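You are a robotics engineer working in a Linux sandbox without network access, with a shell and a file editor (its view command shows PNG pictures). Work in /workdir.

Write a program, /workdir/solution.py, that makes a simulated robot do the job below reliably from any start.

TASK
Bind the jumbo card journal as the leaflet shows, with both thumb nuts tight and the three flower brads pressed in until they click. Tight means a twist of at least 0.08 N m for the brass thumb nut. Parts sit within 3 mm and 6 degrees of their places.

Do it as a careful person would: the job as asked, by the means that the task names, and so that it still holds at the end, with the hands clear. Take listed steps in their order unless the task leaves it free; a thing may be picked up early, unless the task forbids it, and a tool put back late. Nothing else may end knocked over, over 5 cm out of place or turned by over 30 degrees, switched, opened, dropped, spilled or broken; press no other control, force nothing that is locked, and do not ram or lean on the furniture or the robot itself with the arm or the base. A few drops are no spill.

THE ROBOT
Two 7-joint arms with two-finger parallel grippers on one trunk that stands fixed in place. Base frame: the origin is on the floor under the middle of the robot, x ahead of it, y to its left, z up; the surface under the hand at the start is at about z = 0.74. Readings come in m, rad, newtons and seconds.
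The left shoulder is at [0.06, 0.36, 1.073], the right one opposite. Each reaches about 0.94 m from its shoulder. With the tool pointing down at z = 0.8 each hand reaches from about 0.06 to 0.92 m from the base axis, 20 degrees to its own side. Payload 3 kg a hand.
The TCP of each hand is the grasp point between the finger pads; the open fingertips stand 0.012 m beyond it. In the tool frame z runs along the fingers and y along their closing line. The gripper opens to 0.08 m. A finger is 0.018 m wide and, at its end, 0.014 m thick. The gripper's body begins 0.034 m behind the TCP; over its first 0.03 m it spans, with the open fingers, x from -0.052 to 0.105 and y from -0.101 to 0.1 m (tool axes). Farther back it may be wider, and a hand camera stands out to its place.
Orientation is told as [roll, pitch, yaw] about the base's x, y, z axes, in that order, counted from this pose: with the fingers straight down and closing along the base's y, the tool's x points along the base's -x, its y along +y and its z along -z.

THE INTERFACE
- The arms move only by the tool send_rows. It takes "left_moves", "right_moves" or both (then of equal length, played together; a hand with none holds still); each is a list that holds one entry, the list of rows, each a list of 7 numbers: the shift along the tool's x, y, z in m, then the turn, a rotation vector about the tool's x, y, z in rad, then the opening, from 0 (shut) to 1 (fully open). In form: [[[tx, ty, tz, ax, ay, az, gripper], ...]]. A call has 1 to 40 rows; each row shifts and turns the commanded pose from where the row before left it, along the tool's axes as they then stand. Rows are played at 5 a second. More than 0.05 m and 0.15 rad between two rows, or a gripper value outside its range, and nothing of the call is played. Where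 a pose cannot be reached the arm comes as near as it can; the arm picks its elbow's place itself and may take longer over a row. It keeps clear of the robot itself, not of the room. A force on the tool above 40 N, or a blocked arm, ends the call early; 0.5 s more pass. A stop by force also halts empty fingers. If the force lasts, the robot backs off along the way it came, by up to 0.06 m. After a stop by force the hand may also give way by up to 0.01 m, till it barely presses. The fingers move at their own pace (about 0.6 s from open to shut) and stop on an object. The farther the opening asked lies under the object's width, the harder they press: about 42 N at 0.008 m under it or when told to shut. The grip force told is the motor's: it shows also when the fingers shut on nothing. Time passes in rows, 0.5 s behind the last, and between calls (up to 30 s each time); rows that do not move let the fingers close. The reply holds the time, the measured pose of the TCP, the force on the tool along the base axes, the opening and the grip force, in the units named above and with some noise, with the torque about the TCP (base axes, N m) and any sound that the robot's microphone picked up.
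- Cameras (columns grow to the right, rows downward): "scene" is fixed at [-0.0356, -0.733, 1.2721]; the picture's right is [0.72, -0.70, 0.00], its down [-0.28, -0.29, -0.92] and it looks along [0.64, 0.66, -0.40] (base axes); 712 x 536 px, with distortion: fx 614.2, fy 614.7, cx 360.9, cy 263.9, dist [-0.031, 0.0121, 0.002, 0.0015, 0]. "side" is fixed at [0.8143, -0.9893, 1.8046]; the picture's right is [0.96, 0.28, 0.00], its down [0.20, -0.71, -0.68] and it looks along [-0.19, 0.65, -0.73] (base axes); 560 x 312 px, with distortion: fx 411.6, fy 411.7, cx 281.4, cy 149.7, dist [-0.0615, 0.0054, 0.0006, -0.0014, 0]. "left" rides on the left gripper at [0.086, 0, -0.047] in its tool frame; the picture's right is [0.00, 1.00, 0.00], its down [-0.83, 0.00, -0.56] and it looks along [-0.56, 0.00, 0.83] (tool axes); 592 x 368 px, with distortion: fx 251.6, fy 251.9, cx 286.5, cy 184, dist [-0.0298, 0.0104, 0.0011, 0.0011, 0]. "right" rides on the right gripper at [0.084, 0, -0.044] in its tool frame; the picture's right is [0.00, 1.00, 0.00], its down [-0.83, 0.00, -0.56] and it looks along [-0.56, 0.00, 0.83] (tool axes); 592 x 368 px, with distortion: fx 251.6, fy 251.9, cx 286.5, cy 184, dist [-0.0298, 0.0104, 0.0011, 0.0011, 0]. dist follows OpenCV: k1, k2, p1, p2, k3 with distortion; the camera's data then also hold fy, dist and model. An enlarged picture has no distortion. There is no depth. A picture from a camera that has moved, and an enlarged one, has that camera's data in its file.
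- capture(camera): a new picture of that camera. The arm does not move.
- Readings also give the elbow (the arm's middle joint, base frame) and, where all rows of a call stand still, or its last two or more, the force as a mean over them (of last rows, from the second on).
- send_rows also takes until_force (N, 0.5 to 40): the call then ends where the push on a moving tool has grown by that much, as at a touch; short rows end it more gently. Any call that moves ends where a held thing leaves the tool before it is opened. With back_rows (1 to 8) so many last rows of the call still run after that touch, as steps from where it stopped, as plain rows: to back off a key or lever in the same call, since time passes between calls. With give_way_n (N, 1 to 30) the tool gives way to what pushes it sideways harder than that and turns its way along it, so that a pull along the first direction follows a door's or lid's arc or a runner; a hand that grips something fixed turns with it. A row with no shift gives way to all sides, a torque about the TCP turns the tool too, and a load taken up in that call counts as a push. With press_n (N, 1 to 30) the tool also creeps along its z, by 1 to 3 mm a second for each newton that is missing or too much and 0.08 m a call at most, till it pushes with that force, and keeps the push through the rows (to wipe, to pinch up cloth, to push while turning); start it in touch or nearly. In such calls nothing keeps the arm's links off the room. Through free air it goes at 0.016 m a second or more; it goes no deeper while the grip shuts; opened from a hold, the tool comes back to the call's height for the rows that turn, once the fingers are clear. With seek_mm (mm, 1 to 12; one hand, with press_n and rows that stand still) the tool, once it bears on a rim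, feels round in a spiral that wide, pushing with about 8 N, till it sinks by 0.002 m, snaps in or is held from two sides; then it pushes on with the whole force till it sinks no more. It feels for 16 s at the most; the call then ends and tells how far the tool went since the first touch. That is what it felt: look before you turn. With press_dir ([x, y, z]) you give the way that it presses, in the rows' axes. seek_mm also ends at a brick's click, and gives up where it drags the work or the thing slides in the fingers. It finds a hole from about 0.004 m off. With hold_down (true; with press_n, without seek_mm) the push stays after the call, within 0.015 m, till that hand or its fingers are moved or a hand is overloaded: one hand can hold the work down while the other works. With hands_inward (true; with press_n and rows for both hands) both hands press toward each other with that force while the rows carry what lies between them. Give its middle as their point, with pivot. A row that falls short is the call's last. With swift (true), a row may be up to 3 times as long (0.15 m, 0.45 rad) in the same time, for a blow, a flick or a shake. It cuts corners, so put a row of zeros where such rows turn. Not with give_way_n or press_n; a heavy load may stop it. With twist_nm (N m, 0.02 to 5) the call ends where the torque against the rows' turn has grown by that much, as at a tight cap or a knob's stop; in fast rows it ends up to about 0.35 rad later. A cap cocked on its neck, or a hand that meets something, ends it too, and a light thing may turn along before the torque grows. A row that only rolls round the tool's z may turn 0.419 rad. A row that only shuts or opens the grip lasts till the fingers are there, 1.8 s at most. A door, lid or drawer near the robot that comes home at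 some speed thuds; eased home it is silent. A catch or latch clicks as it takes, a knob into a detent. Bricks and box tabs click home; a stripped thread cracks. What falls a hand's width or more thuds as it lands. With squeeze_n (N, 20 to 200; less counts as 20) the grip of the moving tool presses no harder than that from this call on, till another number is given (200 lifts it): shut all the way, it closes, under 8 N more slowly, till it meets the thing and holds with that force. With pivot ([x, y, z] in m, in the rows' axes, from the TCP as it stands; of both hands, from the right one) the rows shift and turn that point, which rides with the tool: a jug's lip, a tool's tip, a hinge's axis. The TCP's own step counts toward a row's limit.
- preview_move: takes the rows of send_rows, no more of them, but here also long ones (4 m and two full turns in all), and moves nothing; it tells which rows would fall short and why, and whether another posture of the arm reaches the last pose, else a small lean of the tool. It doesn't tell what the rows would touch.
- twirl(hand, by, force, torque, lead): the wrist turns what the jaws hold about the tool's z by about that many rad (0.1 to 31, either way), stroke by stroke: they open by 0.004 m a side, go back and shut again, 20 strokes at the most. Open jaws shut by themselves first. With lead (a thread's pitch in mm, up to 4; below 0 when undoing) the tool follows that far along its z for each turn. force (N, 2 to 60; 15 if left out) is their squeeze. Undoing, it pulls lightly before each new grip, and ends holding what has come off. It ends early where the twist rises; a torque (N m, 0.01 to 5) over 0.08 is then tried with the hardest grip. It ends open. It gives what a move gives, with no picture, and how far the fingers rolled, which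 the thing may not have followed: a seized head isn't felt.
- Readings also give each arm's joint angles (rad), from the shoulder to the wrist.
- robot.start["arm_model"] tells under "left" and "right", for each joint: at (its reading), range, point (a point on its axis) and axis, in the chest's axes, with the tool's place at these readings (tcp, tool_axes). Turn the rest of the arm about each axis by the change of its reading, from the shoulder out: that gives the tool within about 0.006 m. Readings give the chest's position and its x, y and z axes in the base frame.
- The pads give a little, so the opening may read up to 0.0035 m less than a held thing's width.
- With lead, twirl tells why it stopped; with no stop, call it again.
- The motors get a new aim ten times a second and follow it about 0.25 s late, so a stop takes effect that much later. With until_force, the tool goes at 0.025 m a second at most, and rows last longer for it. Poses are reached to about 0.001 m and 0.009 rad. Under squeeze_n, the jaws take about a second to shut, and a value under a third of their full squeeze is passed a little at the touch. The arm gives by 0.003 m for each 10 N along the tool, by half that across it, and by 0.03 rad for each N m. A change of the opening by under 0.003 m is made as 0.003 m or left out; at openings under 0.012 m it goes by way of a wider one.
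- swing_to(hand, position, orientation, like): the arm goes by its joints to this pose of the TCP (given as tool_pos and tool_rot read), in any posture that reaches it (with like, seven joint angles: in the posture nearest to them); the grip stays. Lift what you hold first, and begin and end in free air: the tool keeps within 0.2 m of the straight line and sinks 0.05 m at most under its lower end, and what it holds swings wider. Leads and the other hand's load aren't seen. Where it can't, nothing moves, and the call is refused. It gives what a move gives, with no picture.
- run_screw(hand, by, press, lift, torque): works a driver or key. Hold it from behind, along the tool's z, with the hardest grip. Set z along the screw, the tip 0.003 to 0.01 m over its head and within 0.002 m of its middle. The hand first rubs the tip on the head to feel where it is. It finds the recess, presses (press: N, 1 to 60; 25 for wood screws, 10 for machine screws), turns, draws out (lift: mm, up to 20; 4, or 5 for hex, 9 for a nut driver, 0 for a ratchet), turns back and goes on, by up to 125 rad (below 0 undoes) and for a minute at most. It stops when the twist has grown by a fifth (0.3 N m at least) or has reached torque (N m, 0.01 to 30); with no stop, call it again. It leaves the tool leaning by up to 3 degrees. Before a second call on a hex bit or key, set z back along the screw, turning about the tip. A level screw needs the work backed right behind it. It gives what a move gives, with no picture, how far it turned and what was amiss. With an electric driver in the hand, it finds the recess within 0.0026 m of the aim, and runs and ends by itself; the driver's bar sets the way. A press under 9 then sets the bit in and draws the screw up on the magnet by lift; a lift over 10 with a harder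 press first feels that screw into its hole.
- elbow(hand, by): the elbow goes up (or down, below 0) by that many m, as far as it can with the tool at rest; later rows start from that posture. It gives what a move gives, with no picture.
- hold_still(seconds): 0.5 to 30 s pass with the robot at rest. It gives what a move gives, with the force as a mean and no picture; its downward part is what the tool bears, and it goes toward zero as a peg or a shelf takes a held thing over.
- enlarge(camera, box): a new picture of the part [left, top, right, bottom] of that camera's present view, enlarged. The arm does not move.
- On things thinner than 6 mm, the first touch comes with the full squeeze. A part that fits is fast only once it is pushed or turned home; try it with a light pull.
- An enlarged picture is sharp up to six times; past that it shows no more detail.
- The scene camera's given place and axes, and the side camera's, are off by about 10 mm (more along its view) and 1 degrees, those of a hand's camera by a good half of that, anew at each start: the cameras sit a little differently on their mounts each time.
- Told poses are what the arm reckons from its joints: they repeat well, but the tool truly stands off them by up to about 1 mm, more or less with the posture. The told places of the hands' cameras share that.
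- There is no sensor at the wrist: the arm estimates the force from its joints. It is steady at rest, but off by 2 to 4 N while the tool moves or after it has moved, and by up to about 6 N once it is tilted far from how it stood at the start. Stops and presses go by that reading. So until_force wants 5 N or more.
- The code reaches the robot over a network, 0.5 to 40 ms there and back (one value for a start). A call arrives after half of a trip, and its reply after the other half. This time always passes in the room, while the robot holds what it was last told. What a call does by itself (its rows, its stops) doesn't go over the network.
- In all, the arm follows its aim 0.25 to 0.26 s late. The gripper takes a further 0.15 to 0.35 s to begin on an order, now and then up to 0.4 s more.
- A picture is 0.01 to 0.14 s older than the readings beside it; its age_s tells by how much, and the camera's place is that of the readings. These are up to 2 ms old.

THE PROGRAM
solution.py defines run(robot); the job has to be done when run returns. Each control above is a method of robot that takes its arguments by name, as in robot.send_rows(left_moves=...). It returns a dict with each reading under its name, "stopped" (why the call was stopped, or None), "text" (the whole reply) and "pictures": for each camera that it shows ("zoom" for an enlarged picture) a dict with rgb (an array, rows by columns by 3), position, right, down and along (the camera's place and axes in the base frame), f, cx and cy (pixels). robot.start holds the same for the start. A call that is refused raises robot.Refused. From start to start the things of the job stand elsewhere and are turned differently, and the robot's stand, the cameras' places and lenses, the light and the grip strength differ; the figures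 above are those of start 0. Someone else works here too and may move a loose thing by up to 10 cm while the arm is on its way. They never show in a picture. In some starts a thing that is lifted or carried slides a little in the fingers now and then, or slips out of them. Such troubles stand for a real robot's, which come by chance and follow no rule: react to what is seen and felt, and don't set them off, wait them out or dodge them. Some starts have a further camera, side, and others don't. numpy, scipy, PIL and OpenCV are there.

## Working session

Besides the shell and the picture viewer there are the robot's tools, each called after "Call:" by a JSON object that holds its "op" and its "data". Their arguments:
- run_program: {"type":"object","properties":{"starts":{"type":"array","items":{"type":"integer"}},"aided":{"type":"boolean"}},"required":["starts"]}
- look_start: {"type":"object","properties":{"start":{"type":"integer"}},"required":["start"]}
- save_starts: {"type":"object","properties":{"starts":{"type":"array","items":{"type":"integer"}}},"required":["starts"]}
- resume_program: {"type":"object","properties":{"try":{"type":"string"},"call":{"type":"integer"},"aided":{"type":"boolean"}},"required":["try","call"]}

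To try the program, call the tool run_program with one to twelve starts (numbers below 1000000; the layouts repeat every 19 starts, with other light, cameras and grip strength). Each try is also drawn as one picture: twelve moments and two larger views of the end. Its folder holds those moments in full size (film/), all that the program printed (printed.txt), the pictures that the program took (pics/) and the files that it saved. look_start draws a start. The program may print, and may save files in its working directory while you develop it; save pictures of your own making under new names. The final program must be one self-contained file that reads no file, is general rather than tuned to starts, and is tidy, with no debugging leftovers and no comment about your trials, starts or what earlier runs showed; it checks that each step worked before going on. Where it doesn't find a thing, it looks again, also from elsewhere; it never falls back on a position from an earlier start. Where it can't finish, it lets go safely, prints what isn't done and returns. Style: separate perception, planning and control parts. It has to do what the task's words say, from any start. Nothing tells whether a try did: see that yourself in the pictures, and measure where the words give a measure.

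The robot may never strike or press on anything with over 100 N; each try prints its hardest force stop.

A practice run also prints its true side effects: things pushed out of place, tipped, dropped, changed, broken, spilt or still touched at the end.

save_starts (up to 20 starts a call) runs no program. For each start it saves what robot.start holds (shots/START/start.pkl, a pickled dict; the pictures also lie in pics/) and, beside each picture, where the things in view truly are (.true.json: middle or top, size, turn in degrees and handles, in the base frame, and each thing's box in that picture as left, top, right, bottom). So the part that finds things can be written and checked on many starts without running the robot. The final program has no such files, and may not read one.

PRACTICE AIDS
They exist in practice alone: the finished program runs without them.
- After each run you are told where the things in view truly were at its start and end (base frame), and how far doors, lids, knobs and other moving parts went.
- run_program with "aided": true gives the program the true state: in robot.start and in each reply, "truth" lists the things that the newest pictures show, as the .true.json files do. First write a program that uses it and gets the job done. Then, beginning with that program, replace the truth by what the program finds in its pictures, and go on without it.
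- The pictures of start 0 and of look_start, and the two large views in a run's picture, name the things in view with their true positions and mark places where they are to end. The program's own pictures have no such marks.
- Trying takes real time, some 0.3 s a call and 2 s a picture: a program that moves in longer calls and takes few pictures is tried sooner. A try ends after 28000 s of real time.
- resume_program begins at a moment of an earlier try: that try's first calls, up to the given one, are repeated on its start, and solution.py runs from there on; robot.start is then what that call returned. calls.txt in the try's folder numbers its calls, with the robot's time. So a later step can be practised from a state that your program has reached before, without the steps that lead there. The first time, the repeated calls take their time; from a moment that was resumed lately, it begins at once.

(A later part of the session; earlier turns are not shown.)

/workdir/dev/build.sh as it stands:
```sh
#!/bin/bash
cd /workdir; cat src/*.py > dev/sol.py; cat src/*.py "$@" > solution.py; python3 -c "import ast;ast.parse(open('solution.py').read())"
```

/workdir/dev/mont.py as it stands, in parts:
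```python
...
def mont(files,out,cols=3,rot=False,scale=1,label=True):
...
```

```bash
cd /workdir
dev/build.sh dev/log.py dev/spy.py; (timeout 500 python3 dev/mock.py 0 1 0.1 > /tmp/a0 2>&1 & timeout 500 python3 dev/mock.py 5 2 0.05 > /tmp/a1 2>&1; wait); cat /tmp/a0 /tmp/a1
```

```text
      4   MISHAP the hand was stopped on its w
      4   MISHAP it slipped out of the fingers
The journal is bound: both nuts are tight and the three brads have clicked.
0 robot s 1129 cpu 22
The journal is bound: both nuts are tight and the three brads have clicked.
5 robot s 954 cpu 39
```

Call:
{"op": "run_program", "data": {"starts": [190,191,192,193,194,195,196,197,198,199,200,202]}}

```text
start 190: the program ran to its end; ended at 1153 s after 984 calls; force stops 0; side effects: none; picture: runs/019_start190/film.png
truly, at the start (base frame, m): brown spacer bead middle [0.685, -0.13, 0.754], turned -90.0 degrees; brown spacer bead middle [0.57, -0.091, 0.754], turned -130.0 degrees; green fern page middle [0.549, 0.11, 0.753], turned -78.0 degrees; white spacer bead middle [0.685, -0.214, 0.754], turned -90.0 degrees; white spacer bead middle [0.605, -0.029, 0.754], turned -178.0 degrees; pink aster page middle [0.787, 0.25, 0.755], turned -90.0 degrees; brown spacer bead middle [0.871, -0.413, 0.744], turned 63.0 degrees; brown spacer bead middle [0.523, -0.102, 0.744], turned 71.0 degrees; yellow daisy page middle [0.572, 0.282, 0.755], turned 83.0 degrees; white spacer bead middle [0.685, -0.172, 0.754], turned -90.0 degrees; white spacer bead middle [0.467, -0.058, 0.744], turned -45.0 degrees; blue finch page middle [0.787, 0.115, 0.755], turned -90.0 degrees; brown spacer bead middle [0.464, -0.167, 0.744], turned 93.0 degrees; brown spacer bead middle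 [0.487, -0.24, 0.744], turned 51.0 degrees; front cover middle [0.787, -0.18, 0.764], turned -90.0 degrees; brass thumb nut middle [0.813, -0.364, 0.757], turned 95.0 degrees
truly, at the end (base frame, m): brown spacer bead middle [0.752, 0.012, 0.757], turned -129.0 degrees; brown spacer bead middle [0.679, 0.014, 0.757], turned -85.0 degrees; green fern page middle [0.714, -0.029, 0.767], turned -91.0 degrees; white spacer bead middle [0.751, 0.013, 0.788], turned -124.0 degrees; white spacer bead middle [0.751, 0.012, 0.767], turned -119.0 degrees; pink aster page middle [0.715, -0.029, 0.777], turned -91.0 degrees; brown spacer bead middle [0.751, 0.013, 0.778], turned 131.0 degrees; yellow daisy page middle [0.715, -0.029, 0.787], turned -91.0 degrees; white spacer bead middle [0.679, 0.014, 0.767], turned -125.0 degrees; blue finch page middle [0.714, -0.029, 0.798], turned -91.0 degrees; front cover middle [0.715, -0.029, 0.809], turned -90.0 degrees; brass thumb nut middle [0.751, 0.013, 0.814], turned 109.0 degrees; brass thumb nut middle [0.679, 0.013, 0.814], turned -79.0 degrees; flower brad middle [0.674, -0.065, 0.806], turned 54.0 degrees; flower brad middle [0.674, -0.04, 0.806], turned 109.0 degrees; flower brad middle [0.674, -0.015, 0.806], turned 112.0 degrees
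The journal is bound: both nuts are tight and the three brads have clicked.

start 191: the program ran to its end; ended at 1219 s after 1059 calls; force stops 0; side effects: none; picture: runs/019_start191/film.png
truly, at the start (base frame, m): brown spacer bead middle [0.748, -0.236, 0.754], turned 104.0 degrees; brown spacer bead middle [0.602, -0.236, 0.744], turned -122.0 degrees; green fern page middle [0.612, 0.035, 0.755], turned 174.0 degrees; white spacer bead middle [0.716, -0.267, 0.754], turned -15.0 degrees; white spacer bead middle [0.616, -0.172, 0.754], turned -163.0 degrees; pink aster page middle [0.832, 0.244, 0.755], turned 12.0 degrees; brown spacer bead middle [0.77, -0.438, 0.754], turned 116.0 degrees; brown spacer bead middle [0.477, -0.198, 0.744], turned 144.0 degrees; yellow daisy page middle [0.638, 0.211, 0.755], turned -130.0 degrees; white spacer bead middle [0.725, 0.003, 0.754], turned -82.0 degrees; white spacer bead middle [0.567, -0.403, 0.744], turned 168.0 degrees; blue finch page middle [0.837, 0.065, 0.755], turned -90.0 degrees; brown spacer bead middle [0.521, -0.032, 0.744], turned -17.0 degrees; brown spacer bead middle [0.675, -0.117, 0.754], turned -157.0 degrees; front cover middle [0.837, -0.23, 0.764], turned -90.0 degrees; brass thumb nut middle [0.723, -0.462, 0.75], turned -1.0 degrees
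truly, at the end (base frame, m): brown spacer bead middle [0.73, -0.036, 0.757], turned 95.0 degrees; brown spacer bead middle [0.729, -0.037, 0.778], turned -85.0 degrees; green fern page middle [0.766, -0.079, 0.767], turned -90.0 degrees; white spacer bead middle [0.801, -0.037, 0.788], turned -63.0 degrees; white spacer bead middle [0.729, -0.036, 0.767], turned 166.0 degrees; pink aster page middle [0.766, -0.079, 0.777], turned -90.0 degrees; brown spacer bead middle [0.801, -0.036, 0.799], turned 98.0 degrees; yellow daisy page middle [0.766, -0.079, 0.787], turned -90.0 degrees; white spacer bead middle [0.801, -0.037, 0.767], turned -158.0 degrees; blue finch page middle [0.766, -0.079, 0.798], turned -90.0 degrees; brown spacer bead middle [0.801, -0.037, 0.778], turned -82.0 degrees; brown spacer bead middle [0.802, -0.037, 0.757], turned -141.0 degrees; front cover middle [0.765, -0.079, 0.809], turned -90.0 degrees; brass thumb nut middle [0.73, -0.037, 0.814], turned -126.0 degrees; brass thumb nut middle [0.802, -0.037, 0.814], turned -172.0 degrees; flower brad middle [0.724, -0.065, 0.806], turned -126.0 degrees
The journal is bound: both nuts are tight and the three brads have clicked.

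start 192: the program ran to its end; ended at 1273 s after 1089 calls; force stops 0; side effects: none; picture: runs/019_start192/film.png
truly, at the start (base frame, m): brown spacer bead middle [0.857, -0.034, 0.754], turned -53.0 degrees; brown spacer bead middle [0.513, -0.396, 0.744], turned 79.0 degrees; green fern page middle [0.478, -0.175, 0.745], turned -152.0 degrees; white spacer bead middle [0.685, -0.264, 0.754], turned -90.0 degrees; white spacer bead middle [0.658, -0.407, 0.754], turned -8.0 degrees; pink aster page middle [0.801, 0.228, 0.755], turned -104.0 degrees; brown spacer bead middle [0.684, -0.356, 0.754], turned -73.0 degrees; brown spacer bead middle [0.552, -0.402, 0.744], turned 140.0 degrees; yellow daisy page middle [0.613, 0.219, 0.755], turned -157.0 degrees; white spacer bead middle [0.828, -0.088, 0.754], turned -33.0 degrees; white spacer bead middle [0.521, 0.095, 0.744], turned 110.0 degrees; blue finch page middle [0.794, 0.082, 0.755], turned -179.0 degrees; brown spacer bead middle [0.61, -0.298, 0.754], turned 169.0 degrees; brown spacer bead middle [0.606, -0.056, 0.754], turned 96.0 degrees; front cover middle [0.787, -0.23, 0.764], turned -90.0 degrees; brass thumb nut middle [0.818, -0.419, 0.757], turned -9.0 degrees
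truly, at the end (base frame, m): brown spacer bead middle [0.679, -0.037, 0.757], turned 92.0 degrees; brown spacer bead middle [0.68, -0.037, 0.799], turned 63.0 degrees; green fern page middle [0.715, -0.08, 0.767], turned -90.0 degrees; white spacer bead middle [0.751, -0.037, 0.767], turned -106.0 degrees; white spacer bead middle [0.679, -0.037, 0.788], turned -8.0 degrees; pink aster page middle [0.715, -0.08, 0.777], turned -90.0 degrees; brown spacer bead middle [0.679, -0.037, 0.778], turned -83.0 degrees; brown spacer bead middle [0.751, -0.037, 0.799], turned -171.0 degrees; yellow daisy page middle [0.715, -0.08, 0.787], turned -90.0 degrees; white spacer bead middle [0.679, -0.037, 0.767], turned -82.0 degrees; white spacer bead middle [0.751, -0.037, 0.788], turned 53.0 degrees; blue finch page middle [0.715, -0.08, 0.798], turned -90.0 degrees; brown spacer bead middle [0.751, -0.037, 0.778], turned 146.0 degrees; brown spacer bead middle [0.751, -0.037, 0.757], turned 64.0 degrees; front cover middle [0.716, -0.079, 0.809], turned -90.0 degrees; brass thumb nut middle [0.679, -0.037, 0.814], turned -7.0 degrees
The journal is bound: both nuts are tight and the three brads have clicked.

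start 193: the program ran to its end; ended at 1412 s after 1191 calls; force stops 0; side effects: none; picture: runs/019_start193/film.png
truly, at the start (base frame, m): brown spacer bead middle [0.681, 0.1, 0.754], turned 103.0 degrees; brown spacer bead middle [0.527, -0.1, 0.744], turned -166.0 degrees; green fern page middle [0.558, 0.155, 0.754], turned 15.0 degrees; white spacer bead middle [0.805, -0.093, 0.754], turned 94.0 degrees; white spacer bead middle [0.395, -0.337, 0.744], turned 141.0 degrees; pink aster page middle [0.873, 0.321, 0.754], turned -146.0 degrees; brown spacer bead middle [0.702, -0.334, 0.754], turned 176.0 degrees; brown spacer bead middle [0.493, -0.012, 0.744], turned -180.0 degrees; yellow daisy page middle [0.609, 0.327, 0.755], turned 26.0 degrees; white spacer bead middle [0.881, -0.083, 0.744], turned -154.0 degrees; white spacer bead middle [0.627, -0.184, 0.754], turned 85.0 degrees; blue finch page middle [0.787, 0.115, 0.755], turned -90.0 degrees; brown spacer bead middle [0.451, -0.352, 0.744], turned -21.0 degrees; brown spacer bead middle [0.424, -0.073, 0.744], turned -2.0 degrees; front cover middle [0.787, -0.18, 0.764], turned -90.0 degrees; brass thumb nut middle [0.819, -0.357, 0.757], turned -21.0 degrees
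truly, at the end (base frame, m): brown spacer bead middle [0.752, 0.013, 0.757], turned 148.0 degrees; brown spacer bead middle [0.752, 0.013, 0.778], turned -111.0 degrees; green fern page middle [0.715, -0.029, 0.767], turned -90.0 degrees; white spacer bead middle [0.751, 0.013, 0.767], turned 108.0 degrees; pink aster page middle [0.715, -0.03, 0.777], turned -90.0 degrees; brown spacer bead middle [0.751, 0.013, 0.799], turned 160.0 degrees; brown spacer bead middle [0.68, 0.013, 0.757], turned -120.0 degrees; yellow daisy page middle [0.716, -0.029, 0.787], turned -90.0 degrees; white spacer bead middle [0.679, 0.013, 0.767], turned 54.0 degrees; blue finch page middle [0.716, -0.029, 0.798], turned -90.0 degrees; brown spacer bead middle [0.68, 0.014, 0.778], turned 55.0 degrees; front cover middle [0.715, -0.029, 0.809], turned -90.0 degrees; brass thumb nut middle [0.751, 0.013, 0.814], turned -51.0 degrees; brass thumb nut middle [0.679, 0.013, 0.814], turned -26.0 degrees; flower brad middle [0.674, -0.015, 0.806], turned -87.0 degrees; flower brad middle [0.674, -0.04, 0.806], turned -35.0 degrees
The journal is bound: both nuts are tight and the three brads have clicked.

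start 194: the program ran to its end; ended at 1269 s after 1006 calls; force stops 0; side effects: none; picture: runs/019_start194/film.png
truly, at the start (base frame, m): brown spacer bead middle [0.625, -0.087, 0.754], turned 163.0 degrees; brown spacer bead middle [0.458, -0.025, 0.744], turned 156.0 degrees; green fern page middle [0.538, 0.163, 0.755], turned -88.0 degrees; white spacer bead middle [0.779, 0.002, 0.754], turned 61.0 degrees; white spacer bead middle [0.547, 0.014, 0.754], turned 99.0 degrees; pink aster page middle [0.783, 0.358, 0.755], turned 130.0 degrees; brown spacer bead middle [0.707, -0.346, 0.754], turned 179.0 degrees; brown spacer bead middle [0.504, -0.068, 0.744], turned -57.0 degrees; yellow daisy page middle [0.524, 0.359, 0.755], turned 93.0 degrees; white spacer bead middle [0.63, -0.157, 0.754], turned -166.0 degrees; white spacer bead middle [0.499, -0.183, 0.744], turned -156.0 degrees; blue finch page middle [0.737, 0.165, 0.755], turned -90.0 degrees; brown spacer bead middle [0.531, -0.336, 0.754], turned 155.0 degrees; brown spacer bead middle [0.481, -0.273, 0.744], turned 143.0 degrees; front cover middle [0.737, -0.13, 0.764], turned -90.0 degrees; brass thumb nut middle [0.653, -0.247, 0.757], turned 89.0 degrees
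truly, at the end (base frame, m): brown spacer bead middle [0.701, 0.062, 0.757], turned 140.0 degrees; brown spacer bead middle [0.701, 0.062, 0.799], turned -144.0 degrees; green fern page middle [0.666, 0.02, 0.767], turned -90.0 degrees; white spacer bead middle [0.629, 0.063, 0.767], turned 116.0 degrees; white spacer bead middle [0.701, 0.062, 0.767], turned 144.0 degrees; pink aster page middle [0.666, 0.02, 0.777], turned -90.0 degrees; brown spacer bead middle [0.63, 0.063, 0.778], turned -23.0 degrees; yellow daisy page middle [0.665, 0.021, 0.787], turned -90.0 degrees; white spacer bead middle [0.701, 0.062, 0.788], turned 163.0 degrees; white spacer bead middle [0.63, 0.063, 0.788], turned -123.0 degrees; blue finch page middle [0.665, 0.02, 0.798], turned -91.0 degrees; brown spacer bead middle [0.629, 0.062, 0.757], turned 128.0 degrees; front cover middle [0.665, 0.02, 0.809], turned -90.0 degrees; brass thumb nut middle [0.701, 0.063, 0.814], turned 75.0 degrees; brass thumb nut middle [0.629, 0.063, 0.814], turned 22.0 degrees; flower brad middle [0.624, -0.016, 0.806], turned 102.0 degrees
The journal is bound: both nuts are tight and the three brads have clicked.

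start 195: the program ran to its end; ended at 1265 s after 1019 calls; force stops 0; side effects: none; picture: runs/019_start195/film.png
truly, at the start (base frame, m): brown spacer bead middle [0.666, -0.033, 0.754], turned -76.0 degrees; brown spacer bead middle [0.658, -0.248, 0.754], turned -148.0 degrees; green fern page middle [0.643, 0.215, 0.755], turned -90.0 degrees; white spacer bead middle [0.817, 0.016, 0.754], turned -121.0 degrees; white spacer bead middle [0.585, -0.028, 0.754], turned -103.0 degrees; pink aster page middle [0.798, 0.383, 0.755], turned -131.0 degrees; brown spacer bead middle [0.693, -0.237, 0.754], turned -17.0 degrees; brown spacer bead middle [0.441, -0.065, 0.744], turned 121.0 degrees; yellow daisy page middle [0.612, 0.432, 0.755], turned -33.0 degrees; white spacer bead middle [0.853, 0.057, 0.754], turned 101.0 degrees; white spacer bead middle [0.585, -0.13, 0.754], turned -23.0 degrees; blue finch page middle [0.787, 0.215, 0.755], turned -90.0 degrees; brown spacer bead middle [0.503, -0.061, 0.744], turned -114.0 degrees; brown spacer bead middle [0.533, 0.015, 0.744], turned 126.0 degrees; front cover middle [0.787, -0.08, 0.764], turned -90.0 degrees; brass thumb nut middle [0.752, -0.264, 0.757], turned -112.0 degrees
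truly, at the end (base frame, m): brown spacer bead middle [0.751, 0.112, 0.757], turned -29.0 degrees; green fern page middle [0.716, 0.07, 0.767], turned -90.0 degrees; white spacer bead middle [0.68, 0.113, 0.767], turned -80.0 degrees; white spacer bead middle [0.751, 0.112, 0.767], turned -44.0 degrees; pink aster page middle [0.715, 0.07, 0.777], turned -90.0 degrees; brown spacer bead middle [0.752, 0.112, 0.799], turned -46.0 degrees; yellow daisy page middle [0.716, 0.07, 0.787], turned -90.0 degrees; white spacer bead middle [0.68, 0.113, 0.788], turned -95.0 degrees; white spacer bead middle [0.752, 0.112, 0.788], turned 38.0 degrees; blue finch page middle [0.716, 0.07, 0.798], turned -90.0 degrees; brown spacer bead middle [0.752, 0.112, 0.778], turned -52.0 degrees; brown spacer bead middle [0.68, 0.112, 0.757], turned 169.0 degrees; front cover middle [0.715, 0.069, 0.809], turned -90.0 degrees; brass thumb nut middle [0.752, 0.112, 0.814], turned -128.0 degrees; brass thumb nut middle [0.68, 0.113, 0.814], turned -110.0 degrees; flower brad middle [0.674, 0.059, 0.806], turned 173.0 degrees
The journal is bound: both nuts are tight and the three brads have clicked.

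start 196: the program ran to its end; ended at 1358 s after 1087 calls; force stops 0; side effects: none; picture: runs/019_start196/film.png
truly, at the start (base frame, m): brown spacer bead middle [0.764, -0.153, 0.754], turned -34.0 degrees; brown spacer bead middle [0.503, -0.159, 0.744], turned -126.0 degrees; green fern page middle [0.593, 0.065, 0.755], turned -90.0 degrees; white spacer bead middle [0.758, -0.09, 0.754], turned -125.0 degrees; white spacer bead middle [0.476, -0.095, 0.744], turned -21.0 degrees; pink aster page middle [0.785, 0.257, 0.755], turned 60.0 degrees; brown spacer bead middle [0.67, -0.341, 0.754], turned 137.0 degrees; brown spacer bead middle [0.383, -0.242, 0.744], turned 25.0 degrees; yellow daisy page middle [0.53, 0.224, 0.755], turned -97.0 degrees; white spacer bead middle [0.773, -0.033, 0.754], turned -112.0 degrees; white spacer bead middle [0.505, -0.405, 0.744], turned 139.0 degrees; blue finch page middle [0.737, 0.065, 0.755], turned -90.0 degrees; brown spacer bead middle [0.44, -0.193, 0.744], turned -31.0 degrees; brown spacer bead middle [0.556, -0.066, 0.754], turned -70.0 degrees; front cover middle [0.737, -0.23, 0.764], turned -90.0 degrees; brass thumb nut middle [0.758, -0.479, 0.747], turned -168.0 degrees
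truly, at the end (base frame, m): brown spacer bead middle [0.701, -0.037, 0.757], turned -65.0 degrees; brown spacer bead middle [0.701, -0.037, 0.778], turned -96.0 degrees; green fern page middle [0.665, -0.08, 0.767], turned -90.0 degrees; white spacer bead middle [0.629, -0.037, 0.767], turned 176.0 degrees; white spacer bead middle [0.701, -0.037, 0.788], turned -50.0 degrees; pink aster page middle [0.665, -0.08, 0.777], turned -90.0 degrees; brown spacer bead middle [0.629, -0.038, 0.799], turned 11.0 degrees; yellow daisy page middle [0.665, -0.08, 0.787], turned -90.0 degrees; white spacer bead middle [0.701, -0.037, 0.767], turned -128.0 degrees; blue finch page middle [0.665, -0.079, 0.798], turned -90.0 degrees; brown spacer bead middle [0.629, -0.037, 0.778], turned -62.0 degrees; brown spacer bead middle [0.629, -0.038, 0.757], turned -99.0 degrees; front cover middle [0.665, -0.08, 0.809], turned -89.0 degrees; brass thumb nut middle [0.629, -0.037, 0.814], turned 116.0 degrees; brass thumb nut middle [0.701, -0.037, 0.814], turned -158.0 degrees; flower brad middle [0.624, -0.066, 0.806], turned -15.0 degrees
The journal is bound: both nuts are tight and the three brads have clicked.

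start 197: the program ran to its end; ended at 1346 s after 1074 calls; force stops 0; side effects: none; picture: runs/019_start197/film.png
truly, at the start (base frame, m): brown spacer bead middle [0.813, -0.111, 0.754], turned 55.0 degrees; brown spacer bead middle [0.446, -0.404, 0.744], turned 1.0 degrees; green fern page middle [0.631, 0.06, 0.755], turned -173.0 degrees; white spacer bead middle [0.833, -0.044, 0.754], turned 92.0 degrees; white spacer bead middle [0.397, -0.301, 0.744], turned -142.0 degrees; pink aster page middle [0.856, 0.235, 0.755], turned -150.0 degrees; brown spacer bead middle [0.83, -0.314, 0.754], turned -15.0 degrees; brown spacer bead middle [0.554, -0.082, 0.744], turned -40.0 degrees; yellow daisy page middle [0.578, 0.244, 0.755], turned 20.0 degrees; white spacer bead middle [0.854, -0.126, 0.754], turned 20.0 degrees; white spacer bead middle [0.494, 0.031, 0.744], turned -130.0 degrees; blue finch page middle [0.787, 0.065, 0.755], turned -90.0 degrees; brown spacer bead middle [0.568, -0.463, 0.744], turned 136.0 degrees; brown spacer bead middle [0.477, -0.04, 0.744], turned -163.0 degrees; front cover middle [0.787, -0.23, 0.764], turned -90.0 degrees; brass thumb nut middle [0.876, -0.369, 0.749], turned 165.0 degrees
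truly, at the end (base frame, m): brown spacer bead middle [0.751, -0.037, 0.778], turned 67.0 degrees; green fern page middle [0.715, -0.08, 0.767], turned -90.0 degrees; white spacer bead middle [0.679, -0.037, 0.788], turned 35.0 degrees; pink aster page middle [0.715, -0.08, 0.777], turned -91.0 degrees; brown spacer bead middle [0.679, -0.037, 0.778], turned -35.0 degrees; brown spacer bead middle [0.679, -0.037, 0.757], turned -10.0 degrees; yellow daisy page middle [0.715, -0.079, 0.787], turned -90.0 degrees; white spacer bead middle [0.751, -0.037, 0.788], turned 22.0 degrees; white spacer bead middle [0.751, -0.037, 0.767], turned 169.0 degrees; blue finch page middle [0.715, -0.079, 0.798], turned -90.0 degrees; brown spacer bead middle [0.751, -0.038, 0.757], turned 144.0 degrees; front cover middle [0.715, -0.08, 0.809], turned -90.0 degrees; brass thumb nut middle [0.751, -0.037, 0.814], turned -37.0 degrees; brass thumb nut middle [0.679, -0.037, 0.814], turned -113.0 degrees; flower brad middle [0.674, -0.091, 0.806], turned -43.0 degrees; flower brad middle [0.674, -0.066, 0.806], turned 60.0 degrees
The journal is bound: both nuts are tight and the three brads have clicked.

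start 198: the program ran to its end; ended at 1471 s after 1250 calls; force stops 0; side effects: none; picture: runs/019_start198/film.png
truly, at the start (base frame, m): brown spacer bead middle [0.802, 0.115, 0.754], turned -134.0 degrees; brown spacer bead middle [0.419, 0.152, 0.744], turned -61.0 degrees; green fern page middle [0.593, 0.265, 0.755], turned -90.0 degrees; white spacer bead middle [0.71, 0.045, 0.754], turned -87.0 degrees; white spacer bead middle [0.419, -0.091, 0.744], turned -10.0 degrees; pink aster page middle [0.784, 0.483, 0.755], turned 141.0 degrees; brown spacer bead middle [0.661, -0.162, 0.754], turned -128.0 degrees; brown spacer bead middle [0.576, 0.119, 0.754], turned 65.0 degrees; yellow daisy page middle [0.522, 0.44, 0.755], turned 47.0 degrees; white spacer bead middle [0.824, 0.058, 0.747], turned 94.0 degrees; white spacer bead middle [0.46, 0.081, 0.744], turned -44.0 degrees; blue finch page middle [0.737, 0.265, 0.755], turned -90.0 degrees; brown spacer bead middle [0.558, -0.058, 0.754], turned -177.0 degrees; brown spacer bead middle [0.43, 0.209, 0.744], turned 46.0 degrees; front cover middle [0.737, -0.03, 0.764], turned -90.0 degrees; brass thumb nut middle [0.727, -0.108, 0.757], turned -86.0 degrees
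truly, at the end (base frame, m): brown spacer bead middle [0.702, 0.163, 0.757], turned -128.0 degrees; brown spacer bead middle [0.702, 0.163, 0.799], turned 8.0 degrees; green fern page middle [0.665, 0.12, 0.767], turned -91.0 degrees; white spacer bead middle [0.701, 0.163, 0.767], turned -12.0 degrees; white spacer bead middle [0.702, 0.163, 0.788], turned 88.0 degrees; pink aster page middle [0.664, 0.121, 0.777], turned -91.0 degrees; brown spacer bead middle [0.63, 0.164, 0.799], turned -158.0 degrees; brown spacer bead middle [0.63, 0.163, 0.757], turned 62.0 degrees; yellow daisy page middle [0.665, 0.121, 0.787], turned -91.0 degrees; white spacer bead middle [0.629, 0.163, 0.788], turned 50.0 degrees; white spacer bead middle [0.629, 0.164, 0.767], turned -112.0 degrees; blue finch page middle [0.665, 0.121, 0.798], turned -91.0 degrees; brown spacer bead middle [0.702, 0.162, 0.778], turned -104.0 degrees; brown spacer bead middle [0.629, 0.163, 0.778], turned 95.0 degrees; front cover middle [0.666, 0.121, 0.809], turned -90.0 degrees; brass thumb nut middle [0.701, 0.163, 0.814], turned -39.0 degrees
The journal is bound: both nuts are tight and the three brads have clicked.

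start 199: the program ran to its end; ended at 1227 s after 1001 calls; force stops 0; side effects: none; picture: runs/019_start199/film.png
truly, at the start (base frame, m): brown spacer bead middle [0.629, -0.094, 0.754], turned -76.0 degrees; brown spacer bead middle [0.56, 0.043, 0.754], turned 169.0 degrees; green fern page middle [0.593, 0.165, 0.755], turned -90.0 degrees; white spacer bead middle [0.759, 0.045, 0.754], turned 44.0 degrees; white spacer bead middle [0.384, -0.237, 0.744], turned -22.0 degrees; pink aster page middle [0.728, 0.327, 0.755], turned 83.0 degrees; brown spacer bead middle [0.691, -0.357, 0.748], turned -16.0 degrees; brown spacer bead middle [0.473, 0.048, 0.744], turned -50.0 degrees; yellow daisy page middle [0.569, 0.331, 0.755], turned -169.0 degrees; white spacer bead middle [0.623, -0.147, 0.754], turned 38.0 degrees; white spacer bead middle [0.502, 0.192, 0.747], turned -83.0 degrees; blue finch page middle [0.737, 0.165, 0.755], turned -90.0 degrees; brown spacer bead middle [0.571, -0.282, 0.754], turned -14.0 degrees; brown spacer bead middle [0.46, 0.008, 0.744], turned 54.0 degrees; front cover middle [0.737, -0.13, 0.764], turned -90.0 degrees; brass thumb nut middle [0.683, -0.238, 0.757], turned 33.0 degrees
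truly, at the end (base frame, m): brown spacer bead middle [0.629, 0.063, 0.757], turned -30.0 degrees; brown spacer bead middle [0.701, 0.062, 0.757], turned 125.0 degrees; green fern page middle [0.665, 0.02, 0.767], turned -90.0 degrees; white spacer bead middle [0.701, 0.063, 0.767], turned 85.0 degrees; white spacer bead middle [0.701, 0.062, 0.788], turned -52.0 degrees; pink aster page middle [0.665, 0.02, 0.777], turned -90.0 degrees; brown spacer bead middle [0.701, 0.062, 0.778], turned -5.0 degrees; yellow daisy page middle [0.665, 0.02, 0.787], turned -90.0 degrees; white spacer bead middle [0.629, 0.063, 0.767], turned 79.0 degrees; white spacer bead middle [0.629, 0.063, 0.788], turned -54.0 degrees; blue finch page middle [0.664, 0.021, 0.798], turned -91.0 degrees; brown spacer bead middle [0.629, 0.062, 0.778], turned 91.0 degrees; front cover middle [0.666, 0.02, 0.809], turned -90.0 degrees; brass thumb nut middle [0.701, 0.063, 0.814], turned 9.0 degrees; brass thumb nut middle [0.629, 0.063, 0.814], turned 3.0 degrees; flower brad middle [0.624, -0.016, 0.806], turned 113.0 degrees
The journal is bound: both nuts are tight and the three brads have clicked.

start 200: the program ran to its end; ended at 1279 s after 1032 calls; force stops 0; side effects: none; picture: runs/019_start200/film.png
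truly, at the start (base frame, m): brown spacer bead middle [0.796, 0.082, 0.754], turned 112.0 degrees; brown spacer bead middle [0.501, 0.01, 0.744], turned -53.0 degrees; green fern page middle [0.593, 0.165, 0.755], turned -90.0 degrees; white spacer bead middle [0.635, -0.164, 0.754], turned -90.0 degrees; white spacer bead middle [0.366, -0.224, 0.744], turned -77.0 degrees; pink aster page middle [0.741, 0.328, 0.755], turned 91.0 degrees; brown spacer bead middle [0.673, -0.305, 0.754], turned 35.0 degrees; brown spacer bead middle [0.594, -0.14, 0.754], turned 2.0 degrees; yellow daisy page middle [0.566, 0.317, 0.755], turned 102.0 degrees; white spacer bead middle [0.766, 0.026, 0.754], turned 96.0 degrees; white spacer bead middle [0.408, 0.032, 0.744], turned -113.0 degrees; blue finch page middle [0.737, 0.165, 0.755], turned -90.0 degrees; brown spacer bead middle [0.548, -0.177, 0.754], turned 107.0 degrees; brown spacer bead middle [0.553, 0.008, 0.754], turned 169.0 degrees; front cover middle [0.737, -0.13, 0.764], turned -90.0 degrees; brass thumb nut middle [0.84, -0.243, 0.747], turned 70.0 degrees
truly, at the end (base frame, m): brown spacer bead middle [0.63, 0.063, 0.799], turned 97.0 degrees; brown spacer bead middle [0.63, 0.063, 0.778], turned -84.0 degrees; green fern page middle [0.666, 0.02, 0.767], turned -90.0 degrees; white spacer bead middle [0.702, 0.062, 0.788], turned -127.0 degrees; white spacer bead middle [0.63, 0.063, 0.788], turned -113.0 degrees; pink aster page middle [0.665, 0.021, 0.777], turned -90.0 degrees; brown spacer bead middle [0.701, 0.062, 0.757], turned -41.0 degrees; yellow daisy page middle [0.666, 0.021, 0.787], turned -90.0 degrees; white spacer bead middle [0.701, 0.063, 0.767], turned 126.0 degrees; white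 spacer bead middle [0.63, 0.063, 0.767], turned -68.0 degrees; blue finch page middle [0.666, 0.021, 0.798], turned -91.0 degrees; brown spacer bead middle [0.63, 0.063, 0.757], turned -144.0 degrees; front cover middle [0.665, 0.02, 0.809], turned -90.0 degrees; brass thumb nut middle [0.629, 0.063, 0.814], turned -76.0 degrees; brass thumb nut middle [0.701, 0.062, 0.814], turned 7.0 degrees; flower brad middle [0.624, 0.034, 0.806], turned -29.0 degrees
The journal is bound: both nuts are tight and the three brads have clicked.

start 202: the program ran to its end; ended at 1292 s after 1087 calls; force stops 0; side effects: none; picture: runs/019_start202/film.png
truly, at the start (base frame, m): brown spacer bead middle [0.685, -0.03, 0.754], turned -90.0 degrees; brown spacer bead middle [0.469, -0.058, 0.744], turned 161.0 degrees; green fern page middle [0.566, 0.17, 0.755], turned 85.0 degrees; white spacer bead middle [0.67, -0.069, 0.754], turned 85.0 degrees; white spacer bead middle [0.592, 0.089, 0.754], turned 79.0 degrees; pink aster page middle [0.842, 0.385, 0.755], turned -72.0 degrees; brown spacer bead middle [0.805, -0.165, 0.754], turned -100.0 degrees; brown spacer bead middle [0.572, -0.09, 0.754], turned -180.0 degrees; yellow daisy page middle [0.597, 0.358, 0.755], turned 110.0 degrees; white spacer bead middle [0.806, 0.066, 0.754], turned 65.0 degrees; white spacer bead middle [0.646, 0.262, 0.754], turned -96.0 degrees; blue finch page middle [0.787, 0.215, 0.755], turned -90.0 degrees; brown spacer bead middle [0.652, -0.32, 0.744], turned 21.0 degrees; brown spacer bead middle [0.465, 0.042, 0.744], turned 151.0 degrees; front cover middle [0.787, -0.08, 0.764], turned -90.0 degrees; brass thumb nut middle [0.863, -0.264, 0.757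], turned -57.0 degrees
truly, at the end (base frame, m): brown spacer bead middle [0.751, 0.112, 0.757], turned -53.0 degrees; green fern page middle [0.715, 0.07, 0.767], turned -90.0 degrees; white spacer bead middle [0.751, 0.113, 0.788], turned 134.0 degrees; white spacer bead middle [0.751, 0.113, 0.767], turned 111.0 degrees; pink aster page middle [0.715, 0.071, 0.777], turned -90.0 degrees; brown spacer bead middle [0.751, 0.113, 0.799], turned -116.0 degrees; brown spacer bead middle [0.751, 0.113, 0.778], turned -118.0 degrees; yellow daisy page middle [0.716, 0.071, 0.787], turned -90.0 degrees; white spacer bead middle [0.679, 0.113, 0.788], turned 85.0 degrees; white spacer bead middle [0.679, 0.113, 0.767], turned -81.0 degrees; blue finch page middle [0.715, 0.071, 0.798], turned -90.0 degrees; front cover middle [0.715, 0.071, 0.809], turned -90.0 degrees; brass thumb nut middle [0.751, 0.113, 0.814], turned -40.0 degrees; brass thumb nut middle [0.679, 0.113, 0.814], turned 52.0 degrees; flower brad middle [0.674, 0.035, 0.806], turned 167.0 degrees; flower brad middle [0.674, 0.085, 0.806], turned 124.0 degrees
The journal is bound: both nuts are tight and the three brads have clicked.
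```

```bash
cd /workdir; cp -r src src_019
for d in runs/019*; do echo "== $d: $(grep -c snap $d/log.txt) snaps; $(grep -h twirl $d/log.txt | sed -E "s/.*'torque': ([0-9.]+)\} \{('stopped': '[^']*')?.*rolled': ([0-9.]+).*/\1 \2 \3/" | sed "s/'stopped': 'the twist at the wrist rose to the torque asked for'/ok/" | tr '\n' ';')"; awk '/^STEP/{k=$2" "$3} /MISHAP|straighten/{print "   ",k,$0} /heard/ && !/snap/{print "   ",k,$0} /stopped/ && !/twirl/ && !/MISHAP/ && !/heard/{print "   ",k,$0}' $d/log.txt | cut -c1-200; done
```

```text
== runs/019_start190: 3 snaps; 0.2 ok 0.035;0.2 ok 0.209;
    2 green    # 339 send_rows {'until_force': 11.0} {'stopped': "stopped in row 11 (left hand): the force on the tool changed by as much as was asked; the commanded pose now lie
== runs/019_start191: 3 snaps; 0.2 ok 2.967;0.2 ok 3.211;
    19 brad   straighten [1.64, 0.91, 0.0] 0.233 @1038 t1195 w56.9
== runs/019_start192: 3 snaps; 0.2 ok 3.229;0.2 ok 3.595;
    6 brown   MISHAP it no longer lies where it was seen @506 t528 w11.7
== runs/019_start193: 3 snaps; 0.2  9.425;0.16 ok 1.972;0.2 ok 7.976;
    5 pink   MISHAP it no longer lies where it was seen @410 t414 w9.3
    5 pink   MISHAP it no longer lies where it was seen @436 t437 w9.7
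    5 pink   MISHAP it no longer lies where it was seen @465 t465 w10.2
    5 pink   MISHAP it no longer lies where it was seen @492 t489 w10.7
    6 brown   MISHAP it no longer lies where it was seen @552 t556 w12.3
    19 brad   straighten [2.0, -0.65, 0.0] 0.338 @1170 t1387 w63.6
== runs/019_start194: 3 snaps; 0.2 ok 0.035;0.2 ok 0.035;
    19 brad   straighten [2.12, 1.08, 0.0] 0.472 @985 t1243 w60.5
== runs/019_start195: 3 snaps; 0.2 ok 3.944;0.2 ok 0.052;
    19 brad   straighten [2.06, -0.11, 0.0] 1.212 @999 t1239 w63.5
== runs/019_start196: 3 snaps; 0.2 ok 0.646;0.2 ok 4.503;
    19 brad   MISHAP the fingers met something beside it @966 t1199 w60.3 [0.27, 0.18, 2.77] [1.0, -2.4, 5.0] [-1.848, -0.883, 2.089, 2.581, 2.253, 0.894, -2.115]
    19 brad   straighten [1.01, 0.65, 0.0] -0.867 @1067 t1335 w65.8
== runs/019_start197: 3 snaps; 0.2 ok 2.426;0.2 ok 2.915;
        # 249 send_rows {} {'stopped': 'stopped in row 13 (right hand): the held thing left the tool; the commanded pose is now the measured one', 'hear
       MISHAP the hand was stopped on its way @249 t228 w4.8 [-0.25, 1.49, 0.1] [0.1, -0.4, -1.0] [0.82, 0.642, -0.031, 2.166, -0.178, -0.162, 0.166]
       MISHAP it slipped out of the fingers @249 t228 w4.8
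    19 brad   straighten [2.18, 0.31, 0.0] 0.264 @1054 t1321 w62.3
== runs/019_start198: 3 snaps; 0.2 ok 3.438;0.2 ok 0.681;
    10 white    # 643 send_rows {} {'stopped': 'stopped in row 6 (left hand): the held thing left the tool; the commanded pose is now the measured one'}
    10 white   MISHAP the hand was stopped on its way @643 t688 w16.7 [0.38, -0.12, 0.04] [-0.5, -0.5, -0.5] [0.684, 0.562, 0.073, 1.979, -0.08, 0.595, -0.476]
    10 white   MISHAP it slipped out of the fingers @643 t688 w16.7
    16 nut    # 971 send_rows {} {'stopped': 'stopped in row 8 (right hand): the held thing left the tool; the commanded pose is now the measured one'}
    16 nut   MISHAP the hand was stopped on its way @971 t1089 w41.7 [-0.74, 0.75, 0.32] [0.3, 1.3, -1.1] [0.236, 0.449, 0.23, 2.178, -0.22, 0.525, -0.288]
    16 nut   MISHAP it slipped out of the fingers @971 t1089 w41.7
== runs/019_start199: 3 snaps; 0.2 ok 0.192;0.2 ok 0.384;
== runs/019_start200: 3 snaps; 0.2 ok 3.578;0.2 ok 3.037;
    19 brad   straighten [0.83, 1.24, 0.0] -0.046 @1013 t1255 w56.8
== runs/019_start202: 3 snaps; 0.2 ok 3.578;0.2 ok 0.384;
    3 white   MISHAP it no longer lies where it was seen @372 t374 w8.7
    19 brad   straighten [1.87, -0.02, 0.0] 1.099 @1068 t1268 w60.1
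```

```bash
cd /workdir; cat > dev/ends.py <<'EOF'
"""montage of the last zoom picture of each try"""
import sys,glob,cv2; from mont import mont
ims=[]
for d in sorted(glob.glob('/workdir/runs/'+sys.argv[1])):
    f=sorted(glob.glob(d+'/pics/*zoom*.png'),key=lambda p:int(p.split('/')[-1].split('_')[0]))[-int(sys.argv[2]) if len(sys.argv)>2 else -1]
    im=cv2.resize(cv2.imread(f),(592,368))[::-1,::-1][:,60:-60].copy(); cv2.putText(im,d.split('start')[-1],(5,22),0,.7,(0,0,255),2); ims.append(im)
mont(ims,'/workdir/pics/m.png',4)
EOF
ls runs/019_start190/pics | tail -4; dev/py dev/ends.py '019*'
```

```text
992_zoom.json
992_zoom.png
996_zoom.json
996_zoom.png
```

View /workdir/pics/m.png

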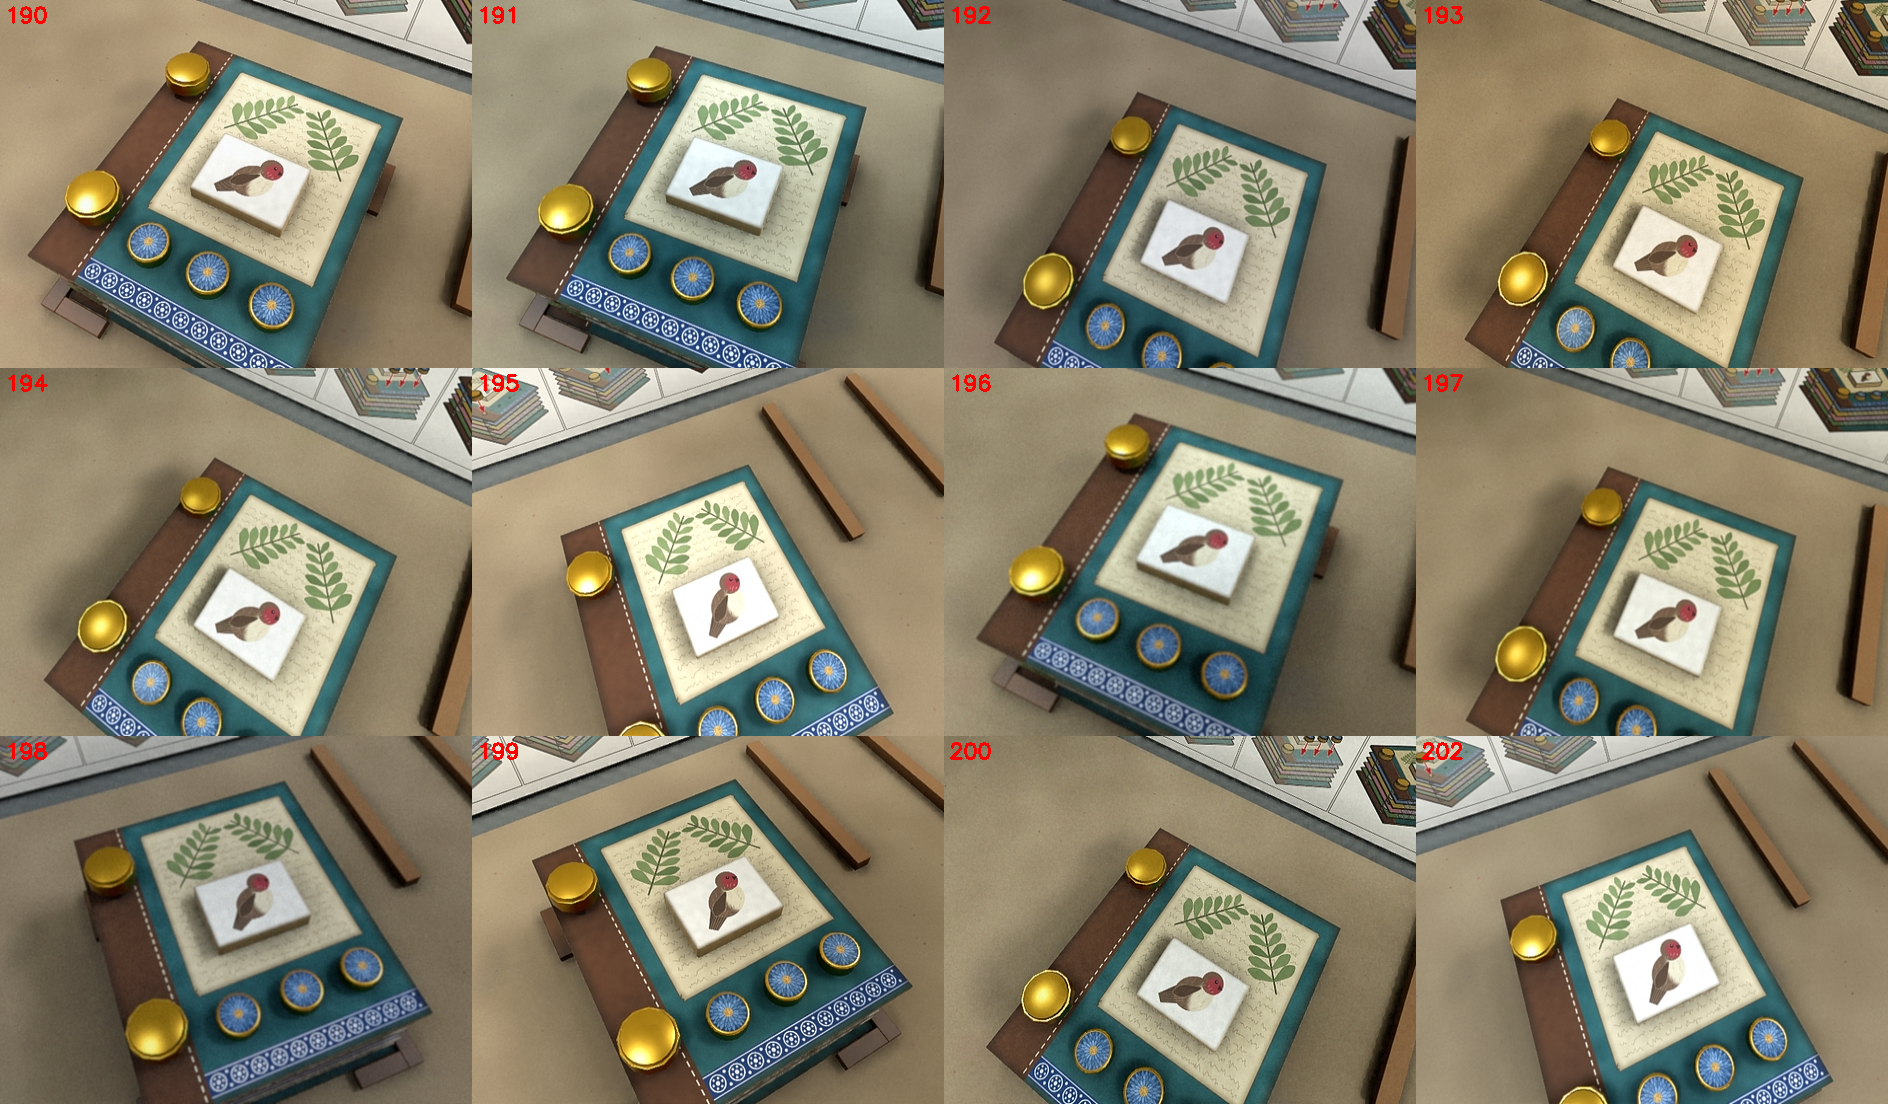

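```bash
cd /workdir; awk '/^STEP/{k=$2} k==5||k==6' runs/019_start193/log.txt | head -48 | cut -c1-150; awk '/^STEP/{k=$2} k==15' runs/019_start193/log.txt | tail -24 | cut -c1-190; dev/py dev/ends.py '019*' 3
```

```text
STEP 5 pink page @396 t395 w9.0
  lying [0.45, -0.67, 5.04] 6.2 s0.60/503 @407
 try [0.876, 0.324, 0.75] 6.2 L stage [4, -21, 32] [0, -26, -39] c6.2 @407 t409 w9.2
  below [0.34, -0.28, -0.03] s0.48/173 @410
  MISHAP it no longer lies where it was seen @410 t414 w9.3
  lying [0.21, 0.15, 0.23] 6.0 s0.59/504 @421
 try [0.876, 0.324, 0.751] 6.0 L final [-4, 7, -147] [0, 12, -90] c6.9 @421 t424 w9.5
  mark [0.31, 0.24, 0.36] s0.90/216 @433
  mark [0.13, 0.21, 0.39] s0.92/216 @433
  below [0.73, 0.23, -0.3] s0.48/172 @436
  MISHAP it no longer lies where it was seen @436 t437 w9.7
  lying [-0.03, -0.18, -0.3] 6.1 s0.60/501 @448
 try [0.876, 0.324, 0.75] 6.1 L final [-5, -14, -55] [0, -18, 0] c7.8 @448 t451 w10.0
  mark [-0.37, 0.17, -0.6] s0.86/193 @462
  mark [-0.38, -0.01, 0.15] s0.94/160 @462
  below [-0.52, 0.64, 0.66] s0.54/180 @465
  MISHAP it no longer lies where it was seen @465 t465 w10.2
  lying [0.11, 0.12, 0.15] 6.1 s0.59/502 @476
 try [0.876, 0.324, 0.751] 6.1 L final [-4, 7, -147] [0, 12, -90] c8.9 @476 t476 w10.4
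  mark [0.27, 0.23, 0.33] s0.92/216 @489
  mark [0.04, 0.18, 0.22] s0.93/216 @489
  below [0.37, 0.21, 0.01] s0.50/172 @492
  MISHAP it no longer lies where it was seen @492 t489 w10.7
  lying [-0.07, -0.1, -0.14] 6.1 s0.60/501 @502
 try [0.876, 0.324, 0.75] 6.1 L final [-5, -14, -55] [0, -18, 0] c9.8 @502 t502 w10.9
  mark [-0.56, -0.0, 0.68] s0.86/199 @516
  mark [-0.34, -0.16, 0.92] s0.88/159 @516
  below [-0.44, 0.42, 0.48] s0.57/180 @519
  shut 29.0 [0.06, -0.02, 0.41]
  inhand [4.78, 5.32, 13.63] d [-0.5, 0.32, 0.63] [-0.8, -0.7, 0.6] s0.67/291 @528
  inhand [3.88, 5.19, 14.23] d [-0.89, -0.13, 0.6] [-0.0, -0.5, -0.6] s0.82/290 @532
  lower True [0.84, -0.08, 0.68] [0.7, -1.9, 1.0] gap 29.0
  inhand [3.89, 5.17, 14.22] d [0.0, -0.02, -0.01] [-0.0, 0.0, 0.0] s0.80/284 @536
  lower True [0.44, 0.12, 0.38] [0.4, -1.4, 3.7] gap 29.0
  seat [0.17, -0.17, -0.71] z 773.5 0.1 s0.86/174 @540
STEP 6 brown bead @540 t543 w12.0
 try [0.527, -0.101, 0.744] 0.3 L final [0, 0, -90] [0, 0, -30] c0.8 @540 t543 w12.1
  mark [0.27, 0.19, -0.29] s0.89/216 @549
  below [-0.12, -0.23, 0.01] s0.00/85 @552
  MISHAP it no longer lies where it was seen @552 t556 w12.3
 found None [0.527, -0.101, 0.744] None @566
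SURVEY @566 t572 w12.6
 card yellow page [0.608, 0.328, 0.751] 116 0.5 s0.97/317 @604
 card blue page [0.786, 0.116, 0.752] 0 0.7 s0.80/512 @604
 card front cover [0.788, -0.181, 0.758] 0 0.1 s0.93/446 @604
 found brown bead [0.459, -0.158, 0.744] 0.1 @617
 try [0.459, -0.158, 0.744] 0.1 L final [0, 0, -90] [0, 0, -30] c0.8 @617 t608 w13.3
  mark [0.06, 0.31, 0.14] s0.90/216 @629
STEP 15 nut @960 t998 w22.5
 try [0.819, -0.358, 0.756] 0.2 R final [0, 0, 60] [0, 0, 30] c0.6 @960 t998 w22.5
  mark [0.06, -0.69, -0.6] s0.89/144 @970
  below [-0.08, 0.24, 0.09] s0.94/101 @974
  shut 19.8 [-0.02, -0.76, 0.12]
  inhand [-1.67, -0.12, 7.86] d [-1.67, -0.12, 0.36] [0.4, -0.4, -0.0] s0.97/83 @981
  inhand [-1.37, -0.08, 7.76] d [0.3, 0.04, -0.11] [-0.2, 0.2, 0.0] s0.95/83 @983
  lower True [0.62, -0.92, 0.49] [0.0, 0.0, -0.2] gap 19.8
  lower True [0.72, -0.62, 0.29] [0.2, 0.2, -0.1] gap 19.8
  seat [0.24, -0.62, -0.14] z 817.9 0.2 s0.88/100 @988
  seat [-0.22, -0.12, 0.59] z 818.5 0.5 s0.93/100 @992
  wind @994 t1047 w26.4 [-0.13, 0.16, -1.11]
  wind @995 t1054 w27.6 [0.27, 0.16, -0.41]
  wind @996 t1060 w28.9 [0.17, 0.06, -0.41]
  wind @997 t1066 w30.0 [0.37, -0.74, -1.11]
  wind @998 t1073 w31.1 [0.67, -0.74, -0.61]
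  seat [-0.13, -0.09, -3.12] z 815.4 0.1 s0.83/106 @1000
  wind @1002 t1081 w32.5 [0.57, -0.84, -0.69]
  seat [-0.14, -0.27, -0.69] z 814.7 0.2 s0.89/106 @1004
   # 1006 twirl {'hand': 'right', 'by': 9.42477796076938, 'lead': 0.8, 'torque': 0.2} {'fingers rolled': 9.425, 'strokes': 4}
  seat [0.45, -0.19, -0.57] z 814.1 0.1 s0.96/107 @1008
   # 1010 twirl {'hand': 'right', 'by': 9.42477796076938, 'lead': 0.8, 'torque': 0.16} {'stopped': 'the twist at the wrist rose to the torque asked for', 'fingers rolled': 1.972, 'strokes': 
  seat [0.54, -0.18, -0.48] z 813.6 0.9 s0.85/106 @1012
```

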